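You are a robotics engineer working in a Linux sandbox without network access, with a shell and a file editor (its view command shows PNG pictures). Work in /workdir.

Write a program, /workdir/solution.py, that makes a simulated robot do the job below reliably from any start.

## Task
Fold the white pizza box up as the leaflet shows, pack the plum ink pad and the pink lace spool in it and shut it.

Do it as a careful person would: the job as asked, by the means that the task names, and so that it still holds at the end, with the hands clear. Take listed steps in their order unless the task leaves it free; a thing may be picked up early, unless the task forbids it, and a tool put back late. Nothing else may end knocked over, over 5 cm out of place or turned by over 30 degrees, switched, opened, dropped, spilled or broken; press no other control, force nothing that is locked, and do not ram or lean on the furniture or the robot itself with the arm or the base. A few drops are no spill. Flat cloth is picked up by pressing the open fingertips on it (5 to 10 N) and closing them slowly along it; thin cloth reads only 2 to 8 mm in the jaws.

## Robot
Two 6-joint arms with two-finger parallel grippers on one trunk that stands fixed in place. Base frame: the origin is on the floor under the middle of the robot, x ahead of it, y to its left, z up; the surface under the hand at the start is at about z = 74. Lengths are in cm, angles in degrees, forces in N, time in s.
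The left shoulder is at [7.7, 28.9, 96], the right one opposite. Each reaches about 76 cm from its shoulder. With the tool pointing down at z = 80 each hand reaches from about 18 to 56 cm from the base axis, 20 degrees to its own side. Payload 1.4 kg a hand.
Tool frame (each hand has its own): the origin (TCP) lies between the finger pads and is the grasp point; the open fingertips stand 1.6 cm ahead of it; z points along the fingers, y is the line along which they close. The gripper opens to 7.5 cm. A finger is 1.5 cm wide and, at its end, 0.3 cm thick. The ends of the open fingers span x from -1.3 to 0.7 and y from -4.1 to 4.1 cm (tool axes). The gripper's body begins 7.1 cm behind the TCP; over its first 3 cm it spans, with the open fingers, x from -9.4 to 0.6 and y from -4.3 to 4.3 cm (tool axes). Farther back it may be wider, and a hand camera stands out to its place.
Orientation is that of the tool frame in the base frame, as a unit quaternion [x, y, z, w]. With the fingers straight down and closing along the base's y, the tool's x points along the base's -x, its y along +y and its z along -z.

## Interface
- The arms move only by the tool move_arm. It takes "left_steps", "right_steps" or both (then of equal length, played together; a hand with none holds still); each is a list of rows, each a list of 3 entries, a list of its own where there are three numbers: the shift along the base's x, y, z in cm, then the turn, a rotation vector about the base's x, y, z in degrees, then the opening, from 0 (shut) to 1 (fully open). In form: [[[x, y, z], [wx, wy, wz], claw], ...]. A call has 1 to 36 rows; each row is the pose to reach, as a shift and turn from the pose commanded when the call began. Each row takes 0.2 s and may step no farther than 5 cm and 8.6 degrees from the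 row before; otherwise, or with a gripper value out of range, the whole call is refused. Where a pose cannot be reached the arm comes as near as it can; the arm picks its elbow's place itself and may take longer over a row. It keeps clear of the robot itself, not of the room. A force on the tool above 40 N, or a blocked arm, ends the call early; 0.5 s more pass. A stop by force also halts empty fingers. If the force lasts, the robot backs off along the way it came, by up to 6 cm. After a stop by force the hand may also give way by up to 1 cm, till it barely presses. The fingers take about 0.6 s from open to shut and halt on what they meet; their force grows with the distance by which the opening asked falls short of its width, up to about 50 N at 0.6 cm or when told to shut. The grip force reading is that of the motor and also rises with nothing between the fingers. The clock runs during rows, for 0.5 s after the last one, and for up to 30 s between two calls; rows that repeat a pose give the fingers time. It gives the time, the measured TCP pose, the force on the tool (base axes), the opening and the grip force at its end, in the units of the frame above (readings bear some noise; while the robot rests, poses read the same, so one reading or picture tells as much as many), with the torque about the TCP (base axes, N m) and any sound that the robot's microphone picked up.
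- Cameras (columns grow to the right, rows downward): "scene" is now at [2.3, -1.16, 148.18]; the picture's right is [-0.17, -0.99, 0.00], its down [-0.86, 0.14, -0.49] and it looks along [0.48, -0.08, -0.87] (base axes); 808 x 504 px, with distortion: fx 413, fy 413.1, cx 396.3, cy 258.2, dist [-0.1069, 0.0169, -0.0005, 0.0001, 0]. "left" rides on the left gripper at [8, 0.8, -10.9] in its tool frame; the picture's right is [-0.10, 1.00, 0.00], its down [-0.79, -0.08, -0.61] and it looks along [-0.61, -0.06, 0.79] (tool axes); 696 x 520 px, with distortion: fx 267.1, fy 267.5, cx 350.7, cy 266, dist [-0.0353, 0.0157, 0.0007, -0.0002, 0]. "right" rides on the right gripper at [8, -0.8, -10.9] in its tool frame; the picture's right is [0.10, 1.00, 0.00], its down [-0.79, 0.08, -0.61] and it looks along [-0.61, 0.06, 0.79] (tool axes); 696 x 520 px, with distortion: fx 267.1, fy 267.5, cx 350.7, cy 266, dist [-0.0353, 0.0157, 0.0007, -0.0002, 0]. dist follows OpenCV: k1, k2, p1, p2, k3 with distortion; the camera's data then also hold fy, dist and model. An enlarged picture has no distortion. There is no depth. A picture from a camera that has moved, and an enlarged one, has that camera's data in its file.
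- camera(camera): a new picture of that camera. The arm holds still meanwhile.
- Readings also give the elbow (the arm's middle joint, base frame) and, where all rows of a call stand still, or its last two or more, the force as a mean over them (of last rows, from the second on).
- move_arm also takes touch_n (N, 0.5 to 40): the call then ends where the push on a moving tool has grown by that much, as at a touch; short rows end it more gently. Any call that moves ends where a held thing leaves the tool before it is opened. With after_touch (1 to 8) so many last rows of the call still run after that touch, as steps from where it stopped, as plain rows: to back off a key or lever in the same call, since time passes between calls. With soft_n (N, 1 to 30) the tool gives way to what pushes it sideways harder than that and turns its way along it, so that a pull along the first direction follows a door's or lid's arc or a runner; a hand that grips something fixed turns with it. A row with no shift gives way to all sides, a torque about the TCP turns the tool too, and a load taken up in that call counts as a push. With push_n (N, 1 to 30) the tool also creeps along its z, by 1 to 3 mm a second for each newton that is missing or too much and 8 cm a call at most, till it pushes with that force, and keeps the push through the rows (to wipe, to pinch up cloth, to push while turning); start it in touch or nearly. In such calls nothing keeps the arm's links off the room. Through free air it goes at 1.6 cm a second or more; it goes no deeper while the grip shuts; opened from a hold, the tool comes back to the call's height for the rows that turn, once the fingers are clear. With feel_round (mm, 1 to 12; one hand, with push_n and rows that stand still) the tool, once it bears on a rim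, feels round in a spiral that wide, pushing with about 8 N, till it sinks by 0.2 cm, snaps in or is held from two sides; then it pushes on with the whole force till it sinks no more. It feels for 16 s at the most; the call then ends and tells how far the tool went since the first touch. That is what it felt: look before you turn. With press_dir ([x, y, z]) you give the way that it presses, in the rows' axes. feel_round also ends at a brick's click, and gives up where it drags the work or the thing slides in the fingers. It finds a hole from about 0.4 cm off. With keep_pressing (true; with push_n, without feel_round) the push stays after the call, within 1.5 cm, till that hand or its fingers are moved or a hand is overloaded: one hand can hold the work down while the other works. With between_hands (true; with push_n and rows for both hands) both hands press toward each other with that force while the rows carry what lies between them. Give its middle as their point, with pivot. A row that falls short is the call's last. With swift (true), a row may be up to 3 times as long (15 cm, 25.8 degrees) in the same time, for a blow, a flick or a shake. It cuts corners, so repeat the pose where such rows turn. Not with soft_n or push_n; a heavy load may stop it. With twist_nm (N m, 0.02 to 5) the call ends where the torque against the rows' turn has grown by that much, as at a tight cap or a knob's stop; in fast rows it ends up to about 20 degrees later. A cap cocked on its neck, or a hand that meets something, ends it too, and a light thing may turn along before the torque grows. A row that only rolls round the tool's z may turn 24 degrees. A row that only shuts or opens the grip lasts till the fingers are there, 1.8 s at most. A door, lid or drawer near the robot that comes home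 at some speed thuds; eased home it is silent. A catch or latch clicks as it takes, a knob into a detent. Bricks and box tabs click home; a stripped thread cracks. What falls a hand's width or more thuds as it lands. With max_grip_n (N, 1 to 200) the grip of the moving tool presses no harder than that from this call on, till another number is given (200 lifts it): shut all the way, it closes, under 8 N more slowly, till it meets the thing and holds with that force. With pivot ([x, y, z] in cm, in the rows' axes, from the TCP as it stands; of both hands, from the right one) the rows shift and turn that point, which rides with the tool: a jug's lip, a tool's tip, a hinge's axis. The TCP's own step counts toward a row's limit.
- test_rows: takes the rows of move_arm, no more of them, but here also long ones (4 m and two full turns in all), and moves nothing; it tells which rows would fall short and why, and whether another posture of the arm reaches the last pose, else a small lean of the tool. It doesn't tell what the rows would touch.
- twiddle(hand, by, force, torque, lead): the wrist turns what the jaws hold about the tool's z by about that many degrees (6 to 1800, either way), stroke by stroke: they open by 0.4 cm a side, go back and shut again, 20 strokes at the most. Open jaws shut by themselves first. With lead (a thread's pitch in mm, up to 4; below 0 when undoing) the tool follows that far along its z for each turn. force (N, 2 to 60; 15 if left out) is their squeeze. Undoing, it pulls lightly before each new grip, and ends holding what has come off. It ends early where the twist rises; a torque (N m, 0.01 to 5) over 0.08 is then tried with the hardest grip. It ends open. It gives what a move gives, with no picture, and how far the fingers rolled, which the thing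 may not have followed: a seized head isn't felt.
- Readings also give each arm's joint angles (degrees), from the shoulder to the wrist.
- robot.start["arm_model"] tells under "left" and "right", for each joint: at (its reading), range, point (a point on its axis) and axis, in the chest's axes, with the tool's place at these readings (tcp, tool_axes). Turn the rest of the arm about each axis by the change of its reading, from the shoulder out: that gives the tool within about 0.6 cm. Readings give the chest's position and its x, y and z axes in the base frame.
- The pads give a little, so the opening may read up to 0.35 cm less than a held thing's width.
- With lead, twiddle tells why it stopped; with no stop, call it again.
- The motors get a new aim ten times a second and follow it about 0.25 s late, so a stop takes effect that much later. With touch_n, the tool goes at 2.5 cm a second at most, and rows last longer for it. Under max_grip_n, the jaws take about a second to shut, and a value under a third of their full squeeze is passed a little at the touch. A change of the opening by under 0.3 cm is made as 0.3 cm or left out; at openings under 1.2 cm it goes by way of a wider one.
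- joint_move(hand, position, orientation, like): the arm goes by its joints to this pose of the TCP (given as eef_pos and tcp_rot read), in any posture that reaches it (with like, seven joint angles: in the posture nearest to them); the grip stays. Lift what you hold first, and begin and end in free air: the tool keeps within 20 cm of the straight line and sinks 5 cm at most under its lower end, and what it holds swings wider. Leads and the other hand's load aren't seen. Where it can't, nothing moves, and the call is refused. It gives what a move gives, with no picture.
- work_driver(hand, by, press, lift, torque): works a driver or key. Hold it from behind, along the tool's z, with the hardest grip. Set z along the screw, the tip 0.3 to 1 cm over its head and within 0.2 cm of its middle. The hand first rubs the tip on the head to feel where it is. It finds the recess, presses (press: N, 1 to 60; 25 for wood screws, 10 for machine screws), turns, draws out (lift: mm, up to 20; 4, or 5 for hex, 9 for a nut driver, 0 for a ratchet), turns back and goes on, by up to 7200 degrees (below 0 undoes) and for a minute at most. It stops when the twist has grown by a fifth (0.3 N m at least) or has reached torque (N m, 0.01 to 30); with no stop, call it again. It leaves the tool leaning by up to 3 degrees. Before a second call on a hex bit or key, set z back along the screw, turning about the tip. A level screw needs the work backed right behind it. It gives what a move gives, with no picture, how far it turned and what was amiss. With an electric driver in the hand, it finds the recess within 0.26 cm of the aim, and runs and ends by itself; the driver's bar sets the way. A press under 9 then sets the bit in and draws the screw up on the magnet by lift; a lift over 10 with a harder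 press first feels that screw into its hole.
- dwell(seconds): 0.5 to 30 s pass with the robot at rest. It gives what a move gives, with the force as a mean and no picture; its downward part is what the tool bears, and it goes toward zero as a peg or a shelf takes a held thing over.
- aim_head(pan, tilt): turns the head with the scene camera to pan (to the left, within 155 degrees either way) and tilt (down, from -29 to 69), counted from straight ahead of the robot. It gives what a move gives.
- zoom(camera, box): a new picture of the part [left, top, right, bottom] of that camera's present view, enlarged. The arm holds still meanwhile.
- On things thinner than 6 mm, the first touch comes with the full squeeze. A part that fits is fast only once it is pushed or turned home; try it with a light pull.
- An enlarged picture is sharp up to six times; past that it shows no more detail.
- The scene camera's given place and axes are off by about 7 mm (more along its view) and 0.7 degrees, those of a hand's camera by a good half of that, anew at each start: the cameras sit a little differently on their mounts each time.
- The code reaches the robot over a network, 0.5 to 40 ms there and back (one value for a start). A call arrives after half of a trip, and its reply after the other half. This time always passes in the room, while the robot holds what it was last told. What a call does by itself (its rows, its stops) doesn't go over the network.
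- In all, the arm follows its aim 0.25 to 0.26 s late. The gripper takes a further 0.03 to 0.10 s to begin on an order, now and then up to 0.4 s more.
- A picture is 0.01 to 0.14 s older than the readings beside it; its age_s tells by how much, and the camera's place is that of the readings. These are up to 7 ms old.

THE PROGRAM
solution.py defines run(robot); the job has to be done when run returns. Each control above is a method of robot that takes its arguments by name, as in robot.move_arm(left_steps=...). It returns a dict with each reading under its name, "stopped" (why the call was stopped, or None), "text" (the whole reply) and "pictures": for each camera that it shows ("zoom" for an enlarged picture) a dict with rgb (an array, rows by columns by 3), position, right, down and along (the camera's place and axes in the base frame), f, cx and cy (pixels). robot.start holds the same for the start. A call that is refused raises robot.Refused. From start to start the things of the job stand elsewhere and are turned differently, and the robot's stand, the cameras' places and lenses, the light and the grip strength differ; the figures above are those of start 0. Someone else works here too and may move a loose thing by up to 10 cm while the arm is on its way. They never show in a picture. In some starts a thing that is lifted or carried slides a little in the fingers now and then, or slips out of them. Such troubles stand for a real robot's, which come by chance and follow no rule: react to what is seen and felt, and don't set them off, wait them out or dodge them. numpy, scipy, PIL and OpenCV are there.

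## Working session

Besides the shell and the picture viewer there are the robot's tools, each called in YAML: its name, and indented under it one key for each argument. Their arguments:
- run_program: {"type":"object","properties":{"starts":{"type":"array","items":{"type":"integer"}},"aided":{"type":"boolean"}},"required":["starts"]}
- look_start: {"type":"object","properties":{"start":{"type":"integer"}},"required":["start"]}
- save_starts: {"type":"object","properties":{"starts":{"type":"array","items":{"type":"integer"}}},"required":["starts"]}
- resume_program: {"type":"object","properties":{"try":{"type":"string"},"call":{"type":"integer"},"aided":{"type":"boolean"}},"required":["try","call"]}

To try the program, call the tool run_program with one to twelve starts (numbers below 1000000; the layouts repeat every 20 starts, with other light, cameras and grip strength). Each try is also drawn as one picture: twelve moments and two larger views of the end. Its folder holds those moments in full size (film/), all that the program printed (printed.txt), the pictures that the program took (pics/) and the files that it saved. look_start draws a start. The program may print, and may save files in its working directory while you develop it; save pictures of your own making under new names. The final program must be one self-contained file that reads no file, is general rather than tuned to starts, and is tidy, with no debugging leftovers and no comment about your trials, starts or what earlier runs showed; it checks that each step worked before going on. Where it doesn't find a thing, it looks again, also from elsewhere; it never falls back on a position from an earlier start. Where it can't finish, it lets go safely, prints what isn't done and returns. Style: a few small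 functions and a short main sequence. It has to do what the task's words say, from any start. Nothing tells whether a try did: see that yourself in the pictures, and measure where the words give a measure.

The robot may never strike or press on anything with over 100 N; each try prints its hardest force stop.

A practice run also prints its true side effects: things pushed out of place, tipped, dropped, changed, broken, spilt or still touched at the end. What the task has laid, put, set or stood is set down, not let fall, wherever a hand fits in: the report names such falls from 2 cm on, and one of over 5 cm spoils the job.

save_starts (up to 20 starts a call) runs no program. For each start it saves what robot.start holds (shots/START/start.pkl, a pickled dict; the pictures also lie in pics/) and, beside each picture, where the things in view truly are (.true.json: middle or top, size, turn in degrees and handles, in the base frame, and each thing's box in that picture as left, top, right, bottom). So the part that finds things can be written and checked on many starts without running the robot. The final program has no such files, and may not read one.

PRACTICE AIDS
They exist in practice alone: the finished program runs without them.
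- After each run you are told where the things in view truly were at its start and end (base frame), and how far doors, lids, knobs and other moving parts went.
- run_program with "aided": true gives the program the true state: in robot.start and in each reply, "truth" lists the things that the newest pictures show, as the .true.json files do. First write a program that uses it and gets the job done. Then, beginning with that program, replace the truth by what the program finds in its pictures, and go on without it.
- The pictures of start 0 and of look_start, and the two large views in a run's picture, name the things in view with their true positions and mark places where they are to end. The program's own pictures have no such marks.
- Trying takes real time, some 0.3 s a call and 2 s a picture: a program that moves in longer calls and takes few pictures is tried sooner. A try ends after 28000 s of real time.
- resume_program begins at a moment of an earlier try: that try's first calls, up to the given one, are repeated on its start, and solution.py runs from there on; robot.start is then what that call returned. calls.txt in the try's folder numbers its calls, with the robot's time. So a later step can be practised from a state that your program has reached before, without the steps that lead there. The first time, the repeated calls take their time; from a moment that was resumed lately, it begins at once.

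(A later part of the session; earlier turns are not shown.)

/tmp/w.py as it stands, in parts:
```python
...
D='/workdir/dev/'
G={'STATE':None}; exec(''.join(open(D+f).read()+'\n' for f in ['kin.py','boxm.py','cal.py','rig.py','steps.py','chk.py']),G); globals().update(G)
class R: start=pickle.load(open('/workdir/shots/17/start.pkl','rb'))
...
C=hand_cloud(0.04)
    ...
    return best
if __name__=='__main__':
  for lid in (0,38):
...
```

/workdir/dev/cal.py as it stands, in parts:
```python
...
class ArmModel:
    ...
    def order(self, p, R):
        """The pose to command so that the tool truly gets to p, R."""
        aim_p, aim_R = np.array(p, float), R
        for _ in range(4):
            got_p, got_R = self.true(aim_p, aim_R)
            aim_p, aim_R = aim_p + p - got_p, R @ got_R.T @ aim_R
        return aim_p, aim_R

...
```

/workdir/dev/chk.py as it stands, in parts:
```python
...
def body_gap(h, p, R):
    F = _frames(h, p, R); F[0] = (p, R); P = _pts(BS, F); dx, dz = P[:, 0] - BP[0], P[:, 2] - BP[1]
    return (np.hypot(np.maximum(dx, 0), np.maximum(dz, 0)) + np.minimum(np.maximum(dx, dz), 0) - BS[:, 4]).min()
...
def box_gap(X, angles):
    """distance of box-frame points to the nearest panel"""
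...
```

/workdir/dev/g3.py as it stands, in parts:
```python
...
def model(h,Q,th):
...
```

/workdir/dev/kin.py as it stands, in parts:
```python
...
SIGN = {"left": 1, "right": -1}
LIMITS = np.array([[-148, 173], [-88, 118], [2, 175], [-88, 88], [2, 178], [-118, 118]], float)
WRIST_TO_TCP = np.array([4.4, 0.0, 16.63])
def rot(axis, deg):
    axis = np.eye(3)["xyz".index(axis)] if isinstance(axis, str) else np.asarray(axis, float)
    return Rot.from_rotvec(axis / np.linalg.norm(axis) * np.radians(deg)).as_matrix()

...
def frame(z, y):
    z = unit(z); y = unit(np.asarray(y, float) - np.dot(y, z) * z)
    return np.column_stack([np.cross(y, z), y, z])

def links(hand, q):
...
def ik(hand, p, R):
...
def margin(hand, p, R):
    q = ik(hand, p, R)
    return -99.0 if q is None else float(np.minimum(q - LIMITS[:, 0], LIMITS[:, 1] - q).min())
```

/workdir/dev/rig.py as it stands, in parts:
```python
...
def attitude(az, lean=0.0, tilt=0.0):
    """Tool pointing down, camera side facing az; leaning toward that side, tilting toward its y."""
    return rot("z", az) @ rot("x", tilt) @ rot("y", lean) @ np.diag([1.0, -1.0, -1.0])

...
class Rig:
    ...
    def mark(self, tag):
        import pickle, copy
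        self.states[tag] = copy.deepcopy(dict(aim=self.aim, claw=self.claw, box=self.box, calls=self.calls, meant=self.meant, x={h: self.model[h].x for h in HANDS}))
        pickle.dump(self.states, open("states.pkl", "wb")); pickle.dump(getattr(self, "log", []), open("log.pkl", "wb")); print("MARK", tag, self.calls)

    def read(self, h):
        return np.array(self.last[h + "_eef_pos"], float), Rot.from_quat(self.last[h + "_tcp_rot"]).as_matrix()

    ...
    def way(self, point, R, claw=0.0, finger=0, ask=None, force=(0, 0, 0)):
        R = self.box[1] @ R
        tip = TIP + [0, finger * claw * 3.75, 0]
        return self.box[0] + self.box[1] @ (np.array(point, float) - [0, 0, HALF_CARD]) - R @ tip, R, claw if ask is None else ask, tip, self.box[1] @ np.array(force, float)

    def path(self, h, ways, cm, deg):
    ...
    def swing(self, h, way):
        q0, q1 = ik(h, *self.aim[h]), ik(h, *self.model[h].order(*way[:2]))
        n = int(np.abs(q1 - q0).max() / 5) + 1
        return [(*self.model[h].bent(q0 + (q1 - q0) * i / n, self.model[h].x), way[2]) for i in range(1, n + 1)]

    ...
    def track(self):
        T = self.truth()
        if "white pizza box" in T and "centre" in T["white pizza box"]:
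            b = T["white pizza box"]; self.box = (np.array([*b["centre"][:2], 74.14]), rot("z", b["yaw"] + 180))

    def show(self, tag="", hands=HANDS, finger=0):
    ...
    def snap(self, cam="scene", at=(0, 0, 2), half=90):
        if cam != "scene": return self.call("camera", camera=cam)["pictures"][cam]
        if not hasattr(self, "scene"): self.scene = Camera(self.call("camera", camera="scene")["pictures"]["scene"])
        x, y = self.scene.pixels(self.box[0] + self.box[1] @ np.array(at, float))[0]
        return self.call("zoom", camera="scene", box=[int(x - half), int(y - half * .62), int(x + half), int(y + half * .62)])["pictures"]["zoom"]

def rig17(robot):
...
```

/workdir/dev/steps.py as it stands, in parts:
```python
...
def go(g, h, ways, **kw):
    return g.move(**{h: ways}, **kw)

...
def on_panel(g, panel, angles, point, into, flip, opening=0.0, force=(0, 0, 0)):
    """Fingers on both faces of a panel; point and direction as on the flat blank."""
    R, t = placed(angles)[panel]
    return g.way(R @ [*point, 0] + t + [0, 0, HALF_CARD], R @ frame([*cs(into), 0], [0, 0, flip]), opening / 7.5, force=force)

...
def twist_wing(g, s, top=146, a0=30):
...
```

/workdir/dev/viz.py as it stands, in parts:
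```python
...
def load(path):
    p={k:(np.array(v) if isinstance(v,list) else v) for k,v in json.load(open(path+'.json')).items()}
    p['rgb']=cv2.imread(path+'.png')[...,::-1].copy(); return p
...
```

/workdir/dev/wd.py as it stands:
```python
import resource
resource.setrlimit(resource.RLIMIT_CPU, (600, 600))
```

```bash
cd /workdir
cat >> dev/steps.py <<'EOF'

def on_flap(g, angles, opening, out=0, lean=12, force=(0, 0, 0), u=0):
    return on_panel(g, "flap", angles, (u, -29.1 - out), 90 - lean, 1, opening, force)
EOF
cat > dev/e33.py <<'EOF'
def run(robot):
    g = rig17(robot); g.expect = {"far": 89, "near": 89, "front": 90, "top": 80, "inner": 100, "lid": 41, "back": 35, **{f"{a} {b} ear": 85 for a in ("far", "near") for b in ("front", "back")}}
    g.track(); h = "right"; g.expect["lid"] = 12
    go(g, h, [on_flap(g, {"back": 35, "lid": 41}, 0)] * 4 + [on_flap(g, {"back": 35, "lid": a}, 0) for a in (30, 20, 10, 0, 6, 12)], cm=2); g.show("laid", [h])
    go(g, h, [on_flap(g, {"back": 35, "lid": 12}, 5)] * 3 + [on_flap(g, {"back": 35, "lid": 12}, 5, 4)]); g.show("free", []); g.mark("laid")
    for s in (1, -1):
        g.track(); twist_wing(g, s, top=138); g.expect["far wing" if s > 0 else "near wing"] = 88; g.mark("wing%d" % s)
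    go(g, "right", g.swing("right", g.way((0, -36, 20), attitude(-120, 25)))); g.snap(at=(0, -8, 6), half=170); g.show("end", []); g.mark("wings")
EOF
timeout 120 python3 dev/mk.py e33.py 043_start17 raised; python3 -c "
import sys; sys.path.insert(0,'/workdir/dev')
from kin import *
print(frame([.2,.98,0],[0,0,1])[:,0])"
```

```text
resume call 144
dry ok, rows 139
twist_wing:552<run:567 {'rbox': (0.4, 'flap/1')}
twist_wing:554<run:567 {'rbox': (0.4, 'flap/1')}
twist_wing:552<run:567 {'rbox': (0.2, 'flap/1')}
twist_wing:554<run:567 {'rbox': (0.2, 'flap/1')}
[-0.97980406  0.19996001  0.        ]
```

resume_program:
  try: "043_start17"
  call: 144
  aided: true

```text
start 17: the program ran to its end; ended at 456 s after 19 calls; force stops 0; side effects: kit box is still touched; picture: runs/044_start17/film.png
truly, at the start (base frame, cm): white pizza box middle [36.2, 5.1, 74.1], turned 178.0 degrees; plum ink pad middle [47.3, 34.3, 74.8], turned -69.0 degrees; white pizza box inside top [36.2, 4.9, 74.3], turned 178.0 degrees; pink lace spool middle [47.8, -30.7, 74.9], turned -83.0 degrees; white pizza box wall top middle [36.7, 18.2, 74.1], turned to -0.0 degrees (shut 90.0, open 0.0); white pizza box front wall middle [36.6, 15.4, 74.1], turned to -0.0 degrees (shut 90.0, open 0.0); white pizza box inner wall middle [36.8, 20.9, 74.1], turned to 0.0 degrees (shut 90.0, open 0.0); white pizza box lid middle [35.5, -15.0, 74.1], turned to 0.0 degrees (shut 90.0, open 0.0); white pizza box back wall middle [35.8, -5.2, 74.1], turned to -0.0 degrees (shut 90.0, open 0.0); white pizza box right lid wing middle [25.4, -14.9, 74.1], turned to 0.0 degrees (shut 90.0, open 0.0); white pizza box right back ear middle [24.8, -4.8, 74.1], turned to 0.0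 degrees (shut 90.0, open 0.0); white pizza box right front ear middle [25.5, 16.0, 74.1], turned to -0.0 degrees (shut 90.0, open 0.0); white pizza box left front ear middle [47.6, 15.2, 74.1], turned to -0.0 degrees (shut 90.0, open 0.0); white pizza box lid flap middle [35.1, -24.3, 74.1], turned to 0.0 degrees (shut 90.0, open 0.0); white pizza box left lid wing middle [45.5, -15.7, 74.1], turned to 0.0 degrees (shut 90.0, open 0.0); white pizza box left back ear middle [46.9, -5.6, 74.1], turned to 0.0 degrees (shut 90.0, open 0.0)
truly, at the end (base frame, cm): white pizza box middle [39.5, 6.4, 74.1], turned 175.0 degrees; plum ink pad middle [47.3, 34.3, 74.8], turned -69.0 degrees; white pizza box inside top [39.4, 6.2, 74.3], turned 175.0 degrees; pink lace spool middle [47.8, -30.7, 74.9], turned -83.0 degrees; white pizza box inner wall middle [40.1, 13.6, 76.7], turned to 99.5 degrees (shut 90.0, open 0.0); white pizza box front wall middle [40.2, 14.3, 76.6], turned to 89.5 degrees (shut 90.0, open 0.0); white pizza box wall top middle [40.1, 13.9, 79.0], turned to 79.5 degrees (shut 90.0, open 0.0); white pizza box right front ear middle [34.4, 14.5, 76.6], turned to 89.6 degrees (shut 90.0, open 0.0); white pizza box right side middle [30.8, 7.2, 76.6], turned to 88.7 degrees (shut 90.0, open 0.0); white pizza box left side middle [48.1, 5.6, 76.6], turned to 88.7 degrees (shut 90.0, open 0.0); white pizza box right back ear middle [32.8, -1.0, 76.6], turned to 82.8 degrees (shut 90.0, open 0.0); white pizza box left back ear middle [44.8, -2.1, 76.6], turned to 82.4 degrees (shut 90.0, open 0.0); white pizza box back wall middle [38.5, -3.9, 74.5], turned to 8.9 degrees (shut 90.0, open 0.0); white pizza box lid flap middle [37.1, -19.7, 84.8], turned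 to -1.3 degrees (shut 90.0, open 0.0); white pizza box lid middle [37.8, -12.2, 79.3], turned to 27.6 degrees (shut 90.0, open 0.0); white pizza box left lid wing middle [46.3, -12.1, 81.0], turned to 82.0 degrees (shut 90.0, open 0.0)
truly, parts that move: white pizza box wall top turns from 90 (shut) to 0 (open) degrees: -0 at the start, -0 to 79.5 on the way, 79.5 at the end; white pizza box front wall turns from 90 (shut) to 0 (open) degrees: -0 at the start, -0 to 89.5 on the way, 89.5 at the end; white pizza box inner wall turns from 90 (shut) to 0 (open) degrees: 0 at the start, 0 to 99.5 on the way, 99.5 at the end; white pizza box lid turns from 90 (shut) to 0 (open) degrees: 0 at the start, 0 to 85 on the way, 27.6 at the end; white pizza box back wall turns from 90 (shut) to 0 (open) degrees: -0 at the start, -0 to 58.4 on the way, 8.9 at the end; white pizza box right lid wing turns from 90 (shut) to 0 (open) degrees: 0 at the start, 0 to 0.1 on the way, 0.1 at the end; white pizza box right back ear turns from 90 (shut) to 0 (open) degrees: 0 at the start, 0 to 86.8 on the way, 82.8 at the end; white pizza box right front ear turns from 90 (shut) to 0 (open) degrees: -0 at the start, -0 to 89.6 on the way, 89.6 at the end
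laid#145 R[-0.1 -23.14 14.52] f[0.1 -2.8 3.4]|2 w0.3 box[0. 0. -0.] -4 t0 far=89 near=89 fBe=82 nBe=83 front=90 top=80 inner=100 back=22 lid=28 flap=-2
free#146 box[0. 0. -0.] -4 t0 
MARK laid 146
astride#147 R[9.91 -20.15 10. ] f[0.5 -0. 0.7]|3 w7.0 box[0. 0. -0.] -4 t0 
grip 56.6#148 R[9.55 -19.13 10.67] f[1.7 -1.1 3.3]|2 w0.2 box[0. 0. -0.] -4 t0 back=19 fW=29
wing 62#149 R[8.97 -18.54 11.19] f[0.8 -0.8 3.6]|7 w0.2 box[0. 0. -0.] -4 t0 lid=31 fW=60
wing 100#150 R[7.81 -17.08 11.49] f[-0.5 -3.7 5.5]|8 w0.2 box[0. 0. -0.] -4 t0 back=10 lid=49 fW=100
wing 138#151 R[5.4 -18.89 10.26] f[0.1 -0.6 4.3]|5 w0.2 box[-0.3 -0.3 -0. ] -7 t0 back=0 lid=56 fW=139
rest#153 box[-0.2 -0.4 -0. ] -5 t0 back=9 lid=28 fW=82
MARK wing1 153
STOPPED stopped in row 20 (right hand): the arm was blocked (arm near the robot's body); the commanded pose is now the measured one ['right hand out of reach, approached as far as the arm can: row 20 (row 20: joint 3 at its end (1 is at the shoulder); short by 0.6 cm and 1.0 degrees)']
astride#154 R[-9.88 -23.19 10.98] f[0. 0. 0.]|3 w7.0 box[0.1 0. -0. ] -5 t0 
STOPPED None ["right hand out of reach, approached as far as the arm can: row 1 (row 1: the arm would meet the robot's body; short by 1.1 cm and 1.0 degrees)"]
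grip 0.1#155 R[-9.99 -22.89 9.93] f[0. 0. 0.]|4 w7.0 box[0.1 0. -0. ] -5 t0 
STOPPED None ["right hand out of reach, approached as far as the arm can: row 1 (row 1: the arm would meet the robot's body; short by 2.6 cm and 5.0 degrees)"]
wing 62#156 R[-10. -22.94 9.94] f[0. 0. 0.]|3 w0.0 box[0.1 0. -0. ] -5 t0 
wing 100#157 R[-7.72 -20.44 9.32] f[-0.4 1.4 -4.7]|4 w0.0 box[0.1 0. -0. ] -5 t0 
wing 138#158 R[-6.61 -20.92 8.6 ] f[-0.7 0.7 -0.9]|4 w0.0 box[0.1 0. -0. ] -5 t0 
rest#160 box[0.1 0. -0. ] -5 t0 
MARK wing-1 160
end#163 box[0.1 0. -0. ] -5 t0 
MARK wings 163
```

```bash
cd /workdir
python3 - <<'EOF'
import pickle,numpy as np
D='/workdir/dev/'
G={'STATE':None}; exec(''.join(open(D+f).read()+'\n' for f in ['kin.py','boxm.py','cal.py','rig.py','steps.py','chk.py']),G); globals().update({k:v for k,v in G.items() if not k.startswith('__')})
log=pickle.load(open('/workdir/runs/044_start17/log.pkl','rb'))
for name,aim,r in log[9:13]:
    p,R=aim['right']; q=ik('right',p,R); L=links('right',q)
    print(name,'aim',p,q,'wr',L[2],'w',L[3],'cam',p+R@[8,0,-10.9],'gap',body_gap('right',p,R), r['right_joint angles'])
print(BP,BS)
EOF
```

```text
move_arm aim [ 26.56 -14.82  82.21] [ 42.17 -13.28 176.99 -27.8   83.73 -87.76] wr [ 12.35 -24.25  99.86] w [ 16.17 -20.79  94.55] cam [ 27.39 -26.4   89.15] gap 0.6994508987390562 [38.7, -33.7, 0.0, 168.3, 4.7, 81.9, -86.3]
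move_arm aim [ 26.65 -13.92  83.47] [ 44.58 -17.9  174.2  -20.59  85.4  -86.  ] wr [ 12.57 -23.52 101.1 ] w [ 16.25 -19.9   95.8 ] cam [ 27.48 -25.5   90.4 ] gap 1.447816026320397 [39.8, -30.2, 0.0, 170.4, -1.3, 82.4, -86.3]
move_arm aim [ 27.96 -13.35  84.5 ] [ 38.07 -10.67 151.23  10.45  77.96 -65.08] wr [ 19.63 -19.33 106.83] w [ 22.45 -17.11 100.36] cam [ 27.93 -25.27  90.87] gap 6.45111843576829 [39.9, -30.6, 0.0, 170.7, -1.5, 82.6, -86.3]
move_arm aim [ 30.   -13.41  84.83] [ 26.26   9.65 125.75  35.25  64.32 -47.97] wr [ 31.02 -17.66 108.8 ] w [ 32.1  -17.12 101.5 ] cam [ 28.67 -25.31  91.11] gap 11.406429566886805 [26.5, 9.5, 0.0, 125.4, 35.6, 64.7, -48.1]
[15.83 85.57 16.  ] [[  0.    -0.63   0.38  -0.37   2.07]
 [  0.     0.21  -1.26  -3.46   1.2 ]
 [  0.    -7.25  -0.22  -5.56   2.95]
 [  0.    -7.81  -2.65  -8.14   2.33]
 [  0.    -0.66   3.29  -6.97   1.77]
 [  0.     0.06  -3.04  -6.72   1.31]
 [  0.     8.65   0.77 -12.04   2.02]
 [  0.    -4.42  -0.18 -11.45   3.3 ]
 [  0.    -5.08   0.09 -14.85   3.56]
 [  1.     0.13  -0.26   0.62   3.96]
 [  2.     0.    -0.    -0.     4.  ]]
```

```bash
cd /workdir; sed -i 's/\[2, 175\], \[-88, 88\]/[2, 169], [-88, 88]/' dev/kin.py; cat > /tmp/w4.py <<'EOF'
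exec(open('/tmp/w.py').read().split("if __name__")[0].replace("globals().update(G)","globals().update({k:v for k,v in G.items() if not k.startswith('__')})"))
TH=(50,70,90,110,125,135,145,155)
for back,lid in((0,0),(15,0),(35,0)):
  for yaw in(0,-12):
      print('back',back,'yaw',yaw,'   '.join('%9d'%a for a in TH))
      for lam in(-15,0,15,30,45):
        out=[]
        for th in TH:
            m=[]
            for xy in((39,0),(39,7)):
                g.box=(np.array([*xy,74.14]),rot('z',yaw)); ang={**base,'back':back,'far wing':85,'near wing':85,'flap':th-back}
                w=on_flap(g,ang,0,lean=lam)
                try: p,Rm=g.model['right'].order(*w[:2]); m.append(margin('right',p,Rm))
                except Exception: m.append(-99)
            X=(w[0]+C[:,:3]@w[1].T-g.box[0])@g.box[1]
            out.append('%3.0f/%3.0f %4.1f'%(*m,min(9,box_gap(X[C[:,3]>0],ang)[0])))
        print('   lam',lam,'\t',' '.join(out))
EOF
timeout 550 python3 /tmp/w4.py
```

```text
back 0 yaw 0        50          70          90         110         125         135         145         155
   lam -15 	  16/ 26  2.8  26/ 30  2.8  28/ 26  2.3  22/ 15  0.4  13/  2  0.0   4/-12  0.0  -8/-99  0.0 -99/-99 -0.1
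   lam 0 	  41/ 48  4.4  49/ 54  4.4  50/ 48  4.3  44/ 37  2.4  36/ 24  0.4  27/ 13 -0.1  16/ -2 -0.1   0/-99 -0.1
   lam 15 	  46/ 45  4.2  47/ 45  4.2  46/ 50  4.2  51/ 59  4.2  50/ 46  2.4  41/ 35  1.0  33/ 21  0.4  26/  4 -0.1
   lam 30 	  34/ 27  3.5  29/ 27  3.5  29/ 33  3.5  33/ 42  3.5  39/ 43  2.8  36/ 35  2.1  27/ 28  0.6  19/ 22 -0.0
   lam 45 	  17/ 12  2.4  13/ 13  2.4  13/ 18  2.4  17/ 27  2.4  22/ 35  1.7  27/ 30  1.4  25/ 22  0.0  17/ 15 -0.1
back 0 yaw -12        50          70          90         110         125         135         145         155
   lam -15 	  37/ 47  2.8  42/ 47  2.8  38/ 38  2.3  28/ 23  0.4  17/  9  0.0   7/ -3  0.0  -4/-18  0.0 -18/-99 -0.1
   lam 0 	  47/ 39  4.4  44/ 42  4.4  49/ 52  4.3  46/ 39  2.4  33/ 23  0.4  23/ 11 -0.1  11/ -4 -0.1  -4/-21 -0.1
   lam 15 	  29/ 21  4.2  27/ 26  4.2  32/ 37  4.2  42/ 52  4.2  51/ 37  2.4  39/ 24  1.0  26/ 10  0.4  11/ -7 -0.1
   lam 30 	  11/  5  3.5  11/ 11  3.5  16/ 23  3.5  28/ 39  3.5  39/ 43  2.8  36/ 38  2.1  30/ 24  0.6  26/  7 -0.0
   lam 45 	  -3/ -8  2.4  -4/ -1  2.4   2/ 11  2.4  14/ 27  2.4  24/ 33  1.7  28/ 28  1.4  22/ 24  0.0  17/ 21 -0.1
back 15 yaw 0        50          70          90         110         125         135         145         155
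   lam -15 	  11/ 20  2.8  19/ 22  2.8  19/ 18  2.8  14/  7  1.9   5/ -6  0.4  -3/-20  0.0 -14/-99 -0.0 -31/-99  0.1
   lam 0 	  34/ 45  4.4  40/ 45  4.4  40/ 39  4.4  35/ 28  3.9  27/ 15  2.4  19/  5  1.1   8/ -9 -0.1  -6/-29 -0.0
   lam 15 	  46/ 46  4.2  50/ 48  4.2  50/ 54  4.2  55/ 48  4.2  49/ 36  4.2  41/ 26  3.2  32/ 13  1.6  18/ -3  0.5
   lam 30 	  34/ 28  3.5  32/ 31  3.5  33/ 37  3.5  37/ 46  3.5  42/ 43  3.5  36/ 35  3.1  27/ 28  2.5  19/ 22  1.4
   lam 45 	  17/ 12  2.4  15/ 15  2.4  16/ 21  2.4  20/ 30  2.4  24/ 37  2.4  28/ 29  2.0  25/ 22  1.7  17/ 15  0.7
back 15 yaw -12        50          70          90         110         125         135         145         155
   lam -15 	  30/ 41  2.8  33/ 38  2.8  29/ 29  2.8  19/ 14  1.9   9/  1  0.4  -0/-11  0.0 -10/-24 -0.0 -23/-99  0.1
   lam 0 	  48/ 40  4.4  48/ 46  4.4  46/ 45  4.4  35/ 29  3.9  24/ 14  2.4  14/  2  1.1   3/-11 -0.1 -10/-26 -0.0
   lam 15 	  30/ 23  4.2  31/ 30  4.2  37/ 42  4.2  47/ 43  4.2  39/ 27  4.2  29/ 15  3.2  17/  2  1.6   4/-13  0.5
   lam 30 	  12/  6  3.5  15/ 15  3.5  22/ 28  3.5  32/ 44  3.5  42/ 42  3.5  36/ 29  3.1  31/ 15  2.5  20/  0  1.4
   lam 45 	  -4/ -7  2.4  -0/  2  2.4   7/ 16  2.4  18/ 31  2.4  27/ 33  2.4  28/ 28  2.0  22/ 25  1.7  17/ 15  0.7
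back 35 yaw 0        50          70          90         110         125         135         145         155
   lam -15 	   5/ 13  2.8   9/ 12  2.8   8/  5  2.8   1/ -8  2.8  -9/-99  2.3 -18/-99  1.4 -30/-99  0.4 -99/-99  0.0
   lam 0 	  27/ 38  4.4  30/ 34  4.4  28/ 26  4.4  20/ 13  4.4  11/ -1  4.3   3/-13  3.5  -7/-29  2.4 -21/-99  1.1
   lam 15 	  46/ 49  4.2  51/ 55  4.2  47/ 45  4.2  40/ 32  4.2  32/ 19  4.2  24/  9  4.2  14/ -4  4.2   1/-20  3.2
   lam 30 	  36/ 31  3.5  38/ 38  3.5  41/ 47  3.5  47/ 52  3.5  44/ 41  3.5  36/ 31  3.5  27/ 20  3.5  20/  4  3.1
   lam 45 	  18/ 15  2.4  21/ 22  2.4  25/ 31  2.4  30/ 41  2.4  34/ 36  2.4  31/ 28  2.4  23/ 21  2.4  15/ 15  2.0
back 35 yaw -12        50          70          90         110         125         135         145         155
   lam -15 	  22/ 33  2.8  22/ 27  2.8  16/ 16  2.8   6/  0  2.8  -5/-15  2.3 -14/-27  1.4 -25/-99  0.4 -36/-99  0.0
   lam 0 	  43/ 45  4.4  40/ 44  4.4  32/ 31  4.4  20/ 14  4.4   8/ -2  4.3  -1/-14  3.5 -12/-28  2.4 -24/-99  1.1
   lam 15 	  34/ 29  4.2  39/ 40  4.2  47/ 45  4.2  35/ 27  4.2  22/ 11  4.2  12/ -1  4.2   1/-14  4.2 -11/-29  3.2
   lam 30 	  17/ 14  3.5  24/ 26  3.5  33/ 41  3.5  45/ 40  3.5  38/ 24  3.5  28/ 12  3.5  16/ -1  3.5   3/-15  3.1
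   lam 45 	   2/  1  2.4  10/ 14  2.4  19/ 29  2.4  30/ 41  2.4  34/ 33  2.4  28/ 27  2.4  23/ 14  2.4  18/ -1  2.0
```

```bash
cd /workdir; ls; ls dev runs | head -150; wc -l dev/*.py | tail -60
```

```text
dev
pics
runs
shots
solution.py
start0
dev:
body.npz
boxm.py
build.sh
cal.py
chk.py
coll.npy
e1.py
e10.py
e11.py
e12.py
e13.py
e14.py
e15.py
e16.py
e17.py
e18.py
e19.py
e2.py
e20.py
e21.py
e22.py
e23.py
e24.py
e25.py
e26.py
e27.py
e28.py
e29.py
e3.py
e30.py
e31.py
e32.py
e33.py
e4.py
e5.py
e6.py
e7.py
e8.py
e9.py
errm.py
flatfit.py
fmap.py
g3.py
kin.py
mk.py
mot.py
rig.py
steps.py
viz.py
wd.py

runs:
002_start17
003_start17
004_start17
004_start37
005_start17
005_start37
006_start17
007_start17
008_start17
009_start17
010_start17
011_start17
012_start17
013_start17
014_start17
015_start17
016_start17
017_start17
018_start17
019_start17
020_start17
021_start17
022_start17
023_start17
024_start17
025_start17
026_start17
027_start17
028_start17
029_start17
030_start17
031_start17
032_start17
033_start17
034_start17
035_start17
036_start17
037_start17
038_start17
039_start17
040_start17
041_start17
042_start17
043_start17
044_start17
   38 dev/boxm.py
  159 dev/cal.py
   45 dev/chk.py
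   27 dev/e1.py
   19 dev/e10.py
    7 dev/e11.py
   11 dev/e12.py
   22 dev/e13.py
   28 dev/e14.py
   25 dev/e15.py
   31 dev/e16.py
   25 dev/e17.py
   17 dev/e18.py
   32 dev/e19.py
   26 dev/e2.py
   18 dev/e20.py
    5 dev/e21.py
   20 dev/e22.py
   19 dev/e23.py
   21 dev/e24.py
   29 dev/e25.py
   14 dev/e26.py
    9 dev/e27.py
   26 dev/e28.py
   10 dev/e29.py
   21 dev/e3.py
   18 dev/e30.py
    9 dev/e31.py
   21 dev/e32.py
    8 dev/e33.py
   16 dev/e4.py
   16 dev/e5.py
   21 dev/e6.py
   23 dev/e7.py
   25 dev/e8.py
   24 dev/e9.py
   17 dev/errm.py
   62 dev/flatfit.py
   30 dev/fmap.py
   45 dev/g3.py
   46 dev/kin.py
   53 dev/mk.py
   64 dev/mot.py
  155 dev/rig.py
  152 dev/steps.py
   22 dev/viz.py
    2 dev/wd.py
 1533 total
```

```bash
cd /workdir; cat dev/rig.py
```

```text
np.set_printoptions(precision=2, suppress=True, linewidth=200)
HANDS = ("left", "right")
TABLE = 74.0

def attitude(az, lean=0.0, tilt=0.0):
    """Tool pointing down, camera side facing az; leaning toward that side, tilting toward its y."""
    return rot("z", az) @ rot("x", tilt) @ rot("y", lean) @ np.diag([1.0, -1.0, -1.0])

STIFF = np.array([330, 345, 360, 14, 12, 10])
FLEX = np.array([1600, 2100, 1100, 105, 115, 100])

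def jacobian(hand, q, point):
    def place(q):
        p, R = links(hand, q)[4:]
        return p + R @ point
    return np.column_stack([place(q + 0.01 * e) - place(q) for e in np.eye(6)]) / np.radians(0.01) / 100

class Rig:
    def __init__(self, robot, state=None):
        self.robot, self.last = robot, robot.start
        self.model = {h: ArmModel(h) for h in HANDS}
        self.aim = {h: self.read(h) for h in HANDS}
        self.claw = {h: min(1.0, self.last[h + "_width"] / 7.5) for h in HANDS}
        self.box = None
        self.calls = 0
        self.states = {}; self.told = {}; self.meant = {}; self.truepath = {}
        if state:
            self.aim, self.claw, self.box, self.calls = state["aim"], state["claw"], state["box"], state["calls"]
            for h in HANDS: self.model[h].x = state["x"][h]
            self.meant = state.get("meant", {})

    def call(self, name, **kw):
        reply = getattr(self.robot, name)(**kw); self.calls += 1
        self.last = {**self.last, **reply}
        self.log = getattr(self, "log", [])
        self.log.append((name, dict(self.aim), {k: v for k, v in self.last.items() if k != "pictures"}))
        return self.last

    def mark(self, tag):
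        import pickle, copy
        self.states[tag] = copy.deepcopy(dict(aim=self.aim, claw=self.claw, box=self.box, calls=self.calls, meant=self.meant, x={h: self.model[h].x for h in HANDS}))
        pickle.dump(self.states, open("states.pkl", "wb")); pickle.dump(getattr(self, "log", []), open("log.pkl", "wb")); print("MARK", tag, self.calls)

    def read(self, h):
        return np.array(self.last[h + "_eef_pos"], float), Rot.from_quat(self.last[h + "_tcp_rot"]).as_matrix()

    def tip(self, h, finger=0):
        """Where the fingertip truly is, in the box frame (height over the table)."""
        q = ik(h, *self.read(h))
        p, R = self.model[h].bent(q - (ik(h, *self.aim[h]) - q) * STIFF / FLEX, self.model[h].x)
        return self.box[1].T @ (p + R @ (TIP + [0, finger * self.last[h + "_width"] / 2, 0]) - self.box[0]) + [0, 0, HALF_CARD]

    def way(self, point, R, claw=0.0, finger=0, ask=None, force=(0, 0, 0)):
        R = self.box[1] @ R
        tip = TIP + [0, finger * claw * 3.75, 0]
        return self.box[0] + self.box[1] @ (np.array(point, float) - [0, 0, HALF_CARD]) - R @ tip, R, claw if ask is None else ask, tip, self.box[1] @ np.array(force, float)

    def path(self, h, ways, cm, deg):
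        p0, R0 = self.aim[h]
        out = []
        t0 = self.meant.get(h) or self.model[h].true(p0, R0)
        for p, R, claw, *push in ways:
            t1 = (p, R)
            p, R = self.model[h].order(p, R)
            if push and push[1].any():
                q = ik(h, p, R)
                p, R = links(h, q + np.degrees(jacobian(h, q, push[0]).T @ push[1] * (1 / STIFF + 1 / FLEX)))[4:]
            spin = turn_of(R @ R0.T)
            n = max(1, int(np.ceil(max(np.linalg.norm(p - p0) / cm, np.linalg.norm(spin) / deg) - 1e-6)))
            out += [(p0 + (p - p0) * i / n, turn(spin * i / n) @ R0, claw, (t0[0] + (t1[0] - t0[0]) * i / n, turn(turn_of(t1[1] @ t0[1].T) * i / n) @ t0[1])) for i in range(1, n + 1)]
            p0, R0, t0 = p, R, t1
        self.meant[h] = t0
        return out

    def swing(self, h, way):
        q0, q1 = ik(h, *self.aim[h]), ik(h, *self.model[h].order(*way[:2]))
        n = int(np.abs(q1 - q0).max() / 5) + 1
        return [(*self.model[h].bent(q0 + (q1 - q0) * i / n, self.model[h].x), way[2]) for i in range(1, n + 1)]

    def move(self, left=None, right=None, cm=3.0, deg=7.5, **kw):
        paths = {h: self.path(h, w, cm, deg) for h, w in (("left", left), ("right", right)) if w}
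        n = max(map(len, paths.values()))
        paths = {h: p + p[-1:] * (n - len(p)) for h, p in paths.items()}
        for k in range(0, n, 36):
            rows = {}
            for h, path in paths.items():
                p0, R0 = self.aim[h]
                rows[h + "_steps"] = [[(p - p0).tolist(), turn_of(R @ R0.T).tolist(), float(c)] for p, R, c, _ in path[k:k + 36]]
                p, R, self.claw[h], _ = path[k:k + 36][-1]; self.truepath[h] = [x[3] for x in path[k:k + 36]]
                self.aim[h] = (p, R)
            self.call("move_arm", **rows, **kw)
            short = [l for l in self.last["text"].split("\n") if "out of reach" in l]
            for l in self.last["text"].split("\n"):
                if "sound" in l or "heard" in l or "microphone" in l: print("SOUND", l)
            if self.last["stopped"] or short:
                print("STOPPED", self.last["stopped"], short)
                for h in HANDS:
                    if self.last["stopped"] or any(l.startswith(h) for l in short): self.aim[h] = self.read(h); self.meant[h] = None
                return False
        return True

    NAMES = {"left side": "far", "right side": "near", "left front ear": "fFe", "right front ear": "nFe", "left back ear": "fBe", "right back ear": "nBe", "front wall": "front", "wall top": "top", "inner wall": "inner", "back wall": "back", "lid": "lid", "lid flap": "flap", "left lid wing": "fW", "right lid wing": "nW"}
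    def truth(self):
        t = self.last.get("truth") or []
        return {x["name"].replace("white pizza box ", ""): x for x in (t["things"] if isinstance(t, dict) else t)}

    def force(self, h, finger=0):
        """Force of the fingertip on the work (box frame), from the joints' give."""
        q = ik(h, *self.read(h)); J = jacobian(h, q, TIP + [0, finger * self.last[h + "_width"] / 2, 0])
        w = 1 / np.array([1, 1, 1, .15, .15, .15])
        return self.box[1].T @ np.linalg.lstsq(J.T * w[:, None], w * STIFF * np.radians(ik(h, *self.aim[h]) - q), rcond=None)[0]

    def lag(self, h):
        return self.box[1].T @ (self.read(h)[0] - self.aim[h][0])

    def angle(self, short):
        name = [k for k, v in self.NAMES.items() if v == short][0]
        self.known = getattr(self, "known", {})
        T = self.truth()
        if name in T: self.known[short] = T[name]["now"]
        return self.known.get(short, 0.0)

    def track(self):
        T = self.truth()
        if "white pizza box" in T and "centre" in T["white pizza box"]:
            b = T["white pizza box"]; self.box = (np.array([*b["centre"][:2], 74.14]), rot("z", b["yaw"] + 180))

    def show(self, tag="", hands=HANDS, finger=0):
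        s = "%s#%d" % (tag, self.calls)
        for h in hands:
            s += " %s%s f%s|%.0f w%.1f" % (h[0].upper(), np.round(self.tip(h, finger), 2), np.round(self.force(h, finger), 1), np.linalg.norm(self.last[h + "_wrist_force"]), self.last[h + "_width"])
        T = self.truth()
        if "white pizza box" in T:
            b = T["white pizza box"]; s += " box%s %d t%s" % (np.round(self.box[1].T @ (b["centre"] - self.box[0]), 1), (b["yaw"] + 360) % 360 - 180, b["tilt"])
        s += " " + " ".join("%s=%.0f" % (v, T[k]["now"]) for k, v in self.NAMES.items() if k in T and abs(T[k]["now"] - self.told.get(k, 0)) >= 1.5)
        self.told.update({k: T[k]["now"] for k in self.NAMES if k in T and abs(T[k]["now"] - self.told.get(k, 0)) >= 1.5})
        import re
        print(re.sub(r"\[ +", "[", re.sub(" +", " ", s)))

    def snap(self, cam="scene", at=(0, 0, 2), half=90):
        if cam != "scene": return self.call("camera", camera=cam)["pictures"][cam]
        if not hasattr(self, "scene"): self.scene = Camera(self.call("camera", camera="scene")["pictures"]["scene"])
        x, y = self.scene.pixels(self.box[0] + self.box[1] @ np.array(at, float))[0]
        return self.call("zoom", camera="scene", box=[int(x - half), int(y - half * .62), int(x + half), int(y + half * .62)])["pictures"]["zoom"]

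def rig17(robot):
    g = Rig(robot, STATE)
    if STATE: return g
    g.model["left"].x = np.array([3.3, -0.47, -0.7, 0.29, -1.33, 0.56, 0.64, -0.19, 7.38, 1.37, -1.23, 0.29, 0.58, 0.96, -0.74, -0.05, 0.34, 0.3, 0.03, 0.12, -0.23])
    g.model["right"].x = np.array([-0.05, 0.29, -0.03, 0.24, -1.23, 0.1, 0.3, 0.41, -0.91, 0.67, -0.77, 0.32, 0.58, 0.97, -0.65, 0.04, 0.26, -0.28, 0.0, 0.51, -0.27])
    g.box = (np.array([36.2, 5.1, 74.14]), rot("z", -2.2))
    g.move(**{h: g.swing(h, g.way((0, 30 * SIGN[h], 16), attitude(90 * SIGN[h], 25))) for h in HANDS})
    g.call("aim_head", pan=5, tilt=63)
    g.snap(half=150); g.mark("ready")
    return g
```

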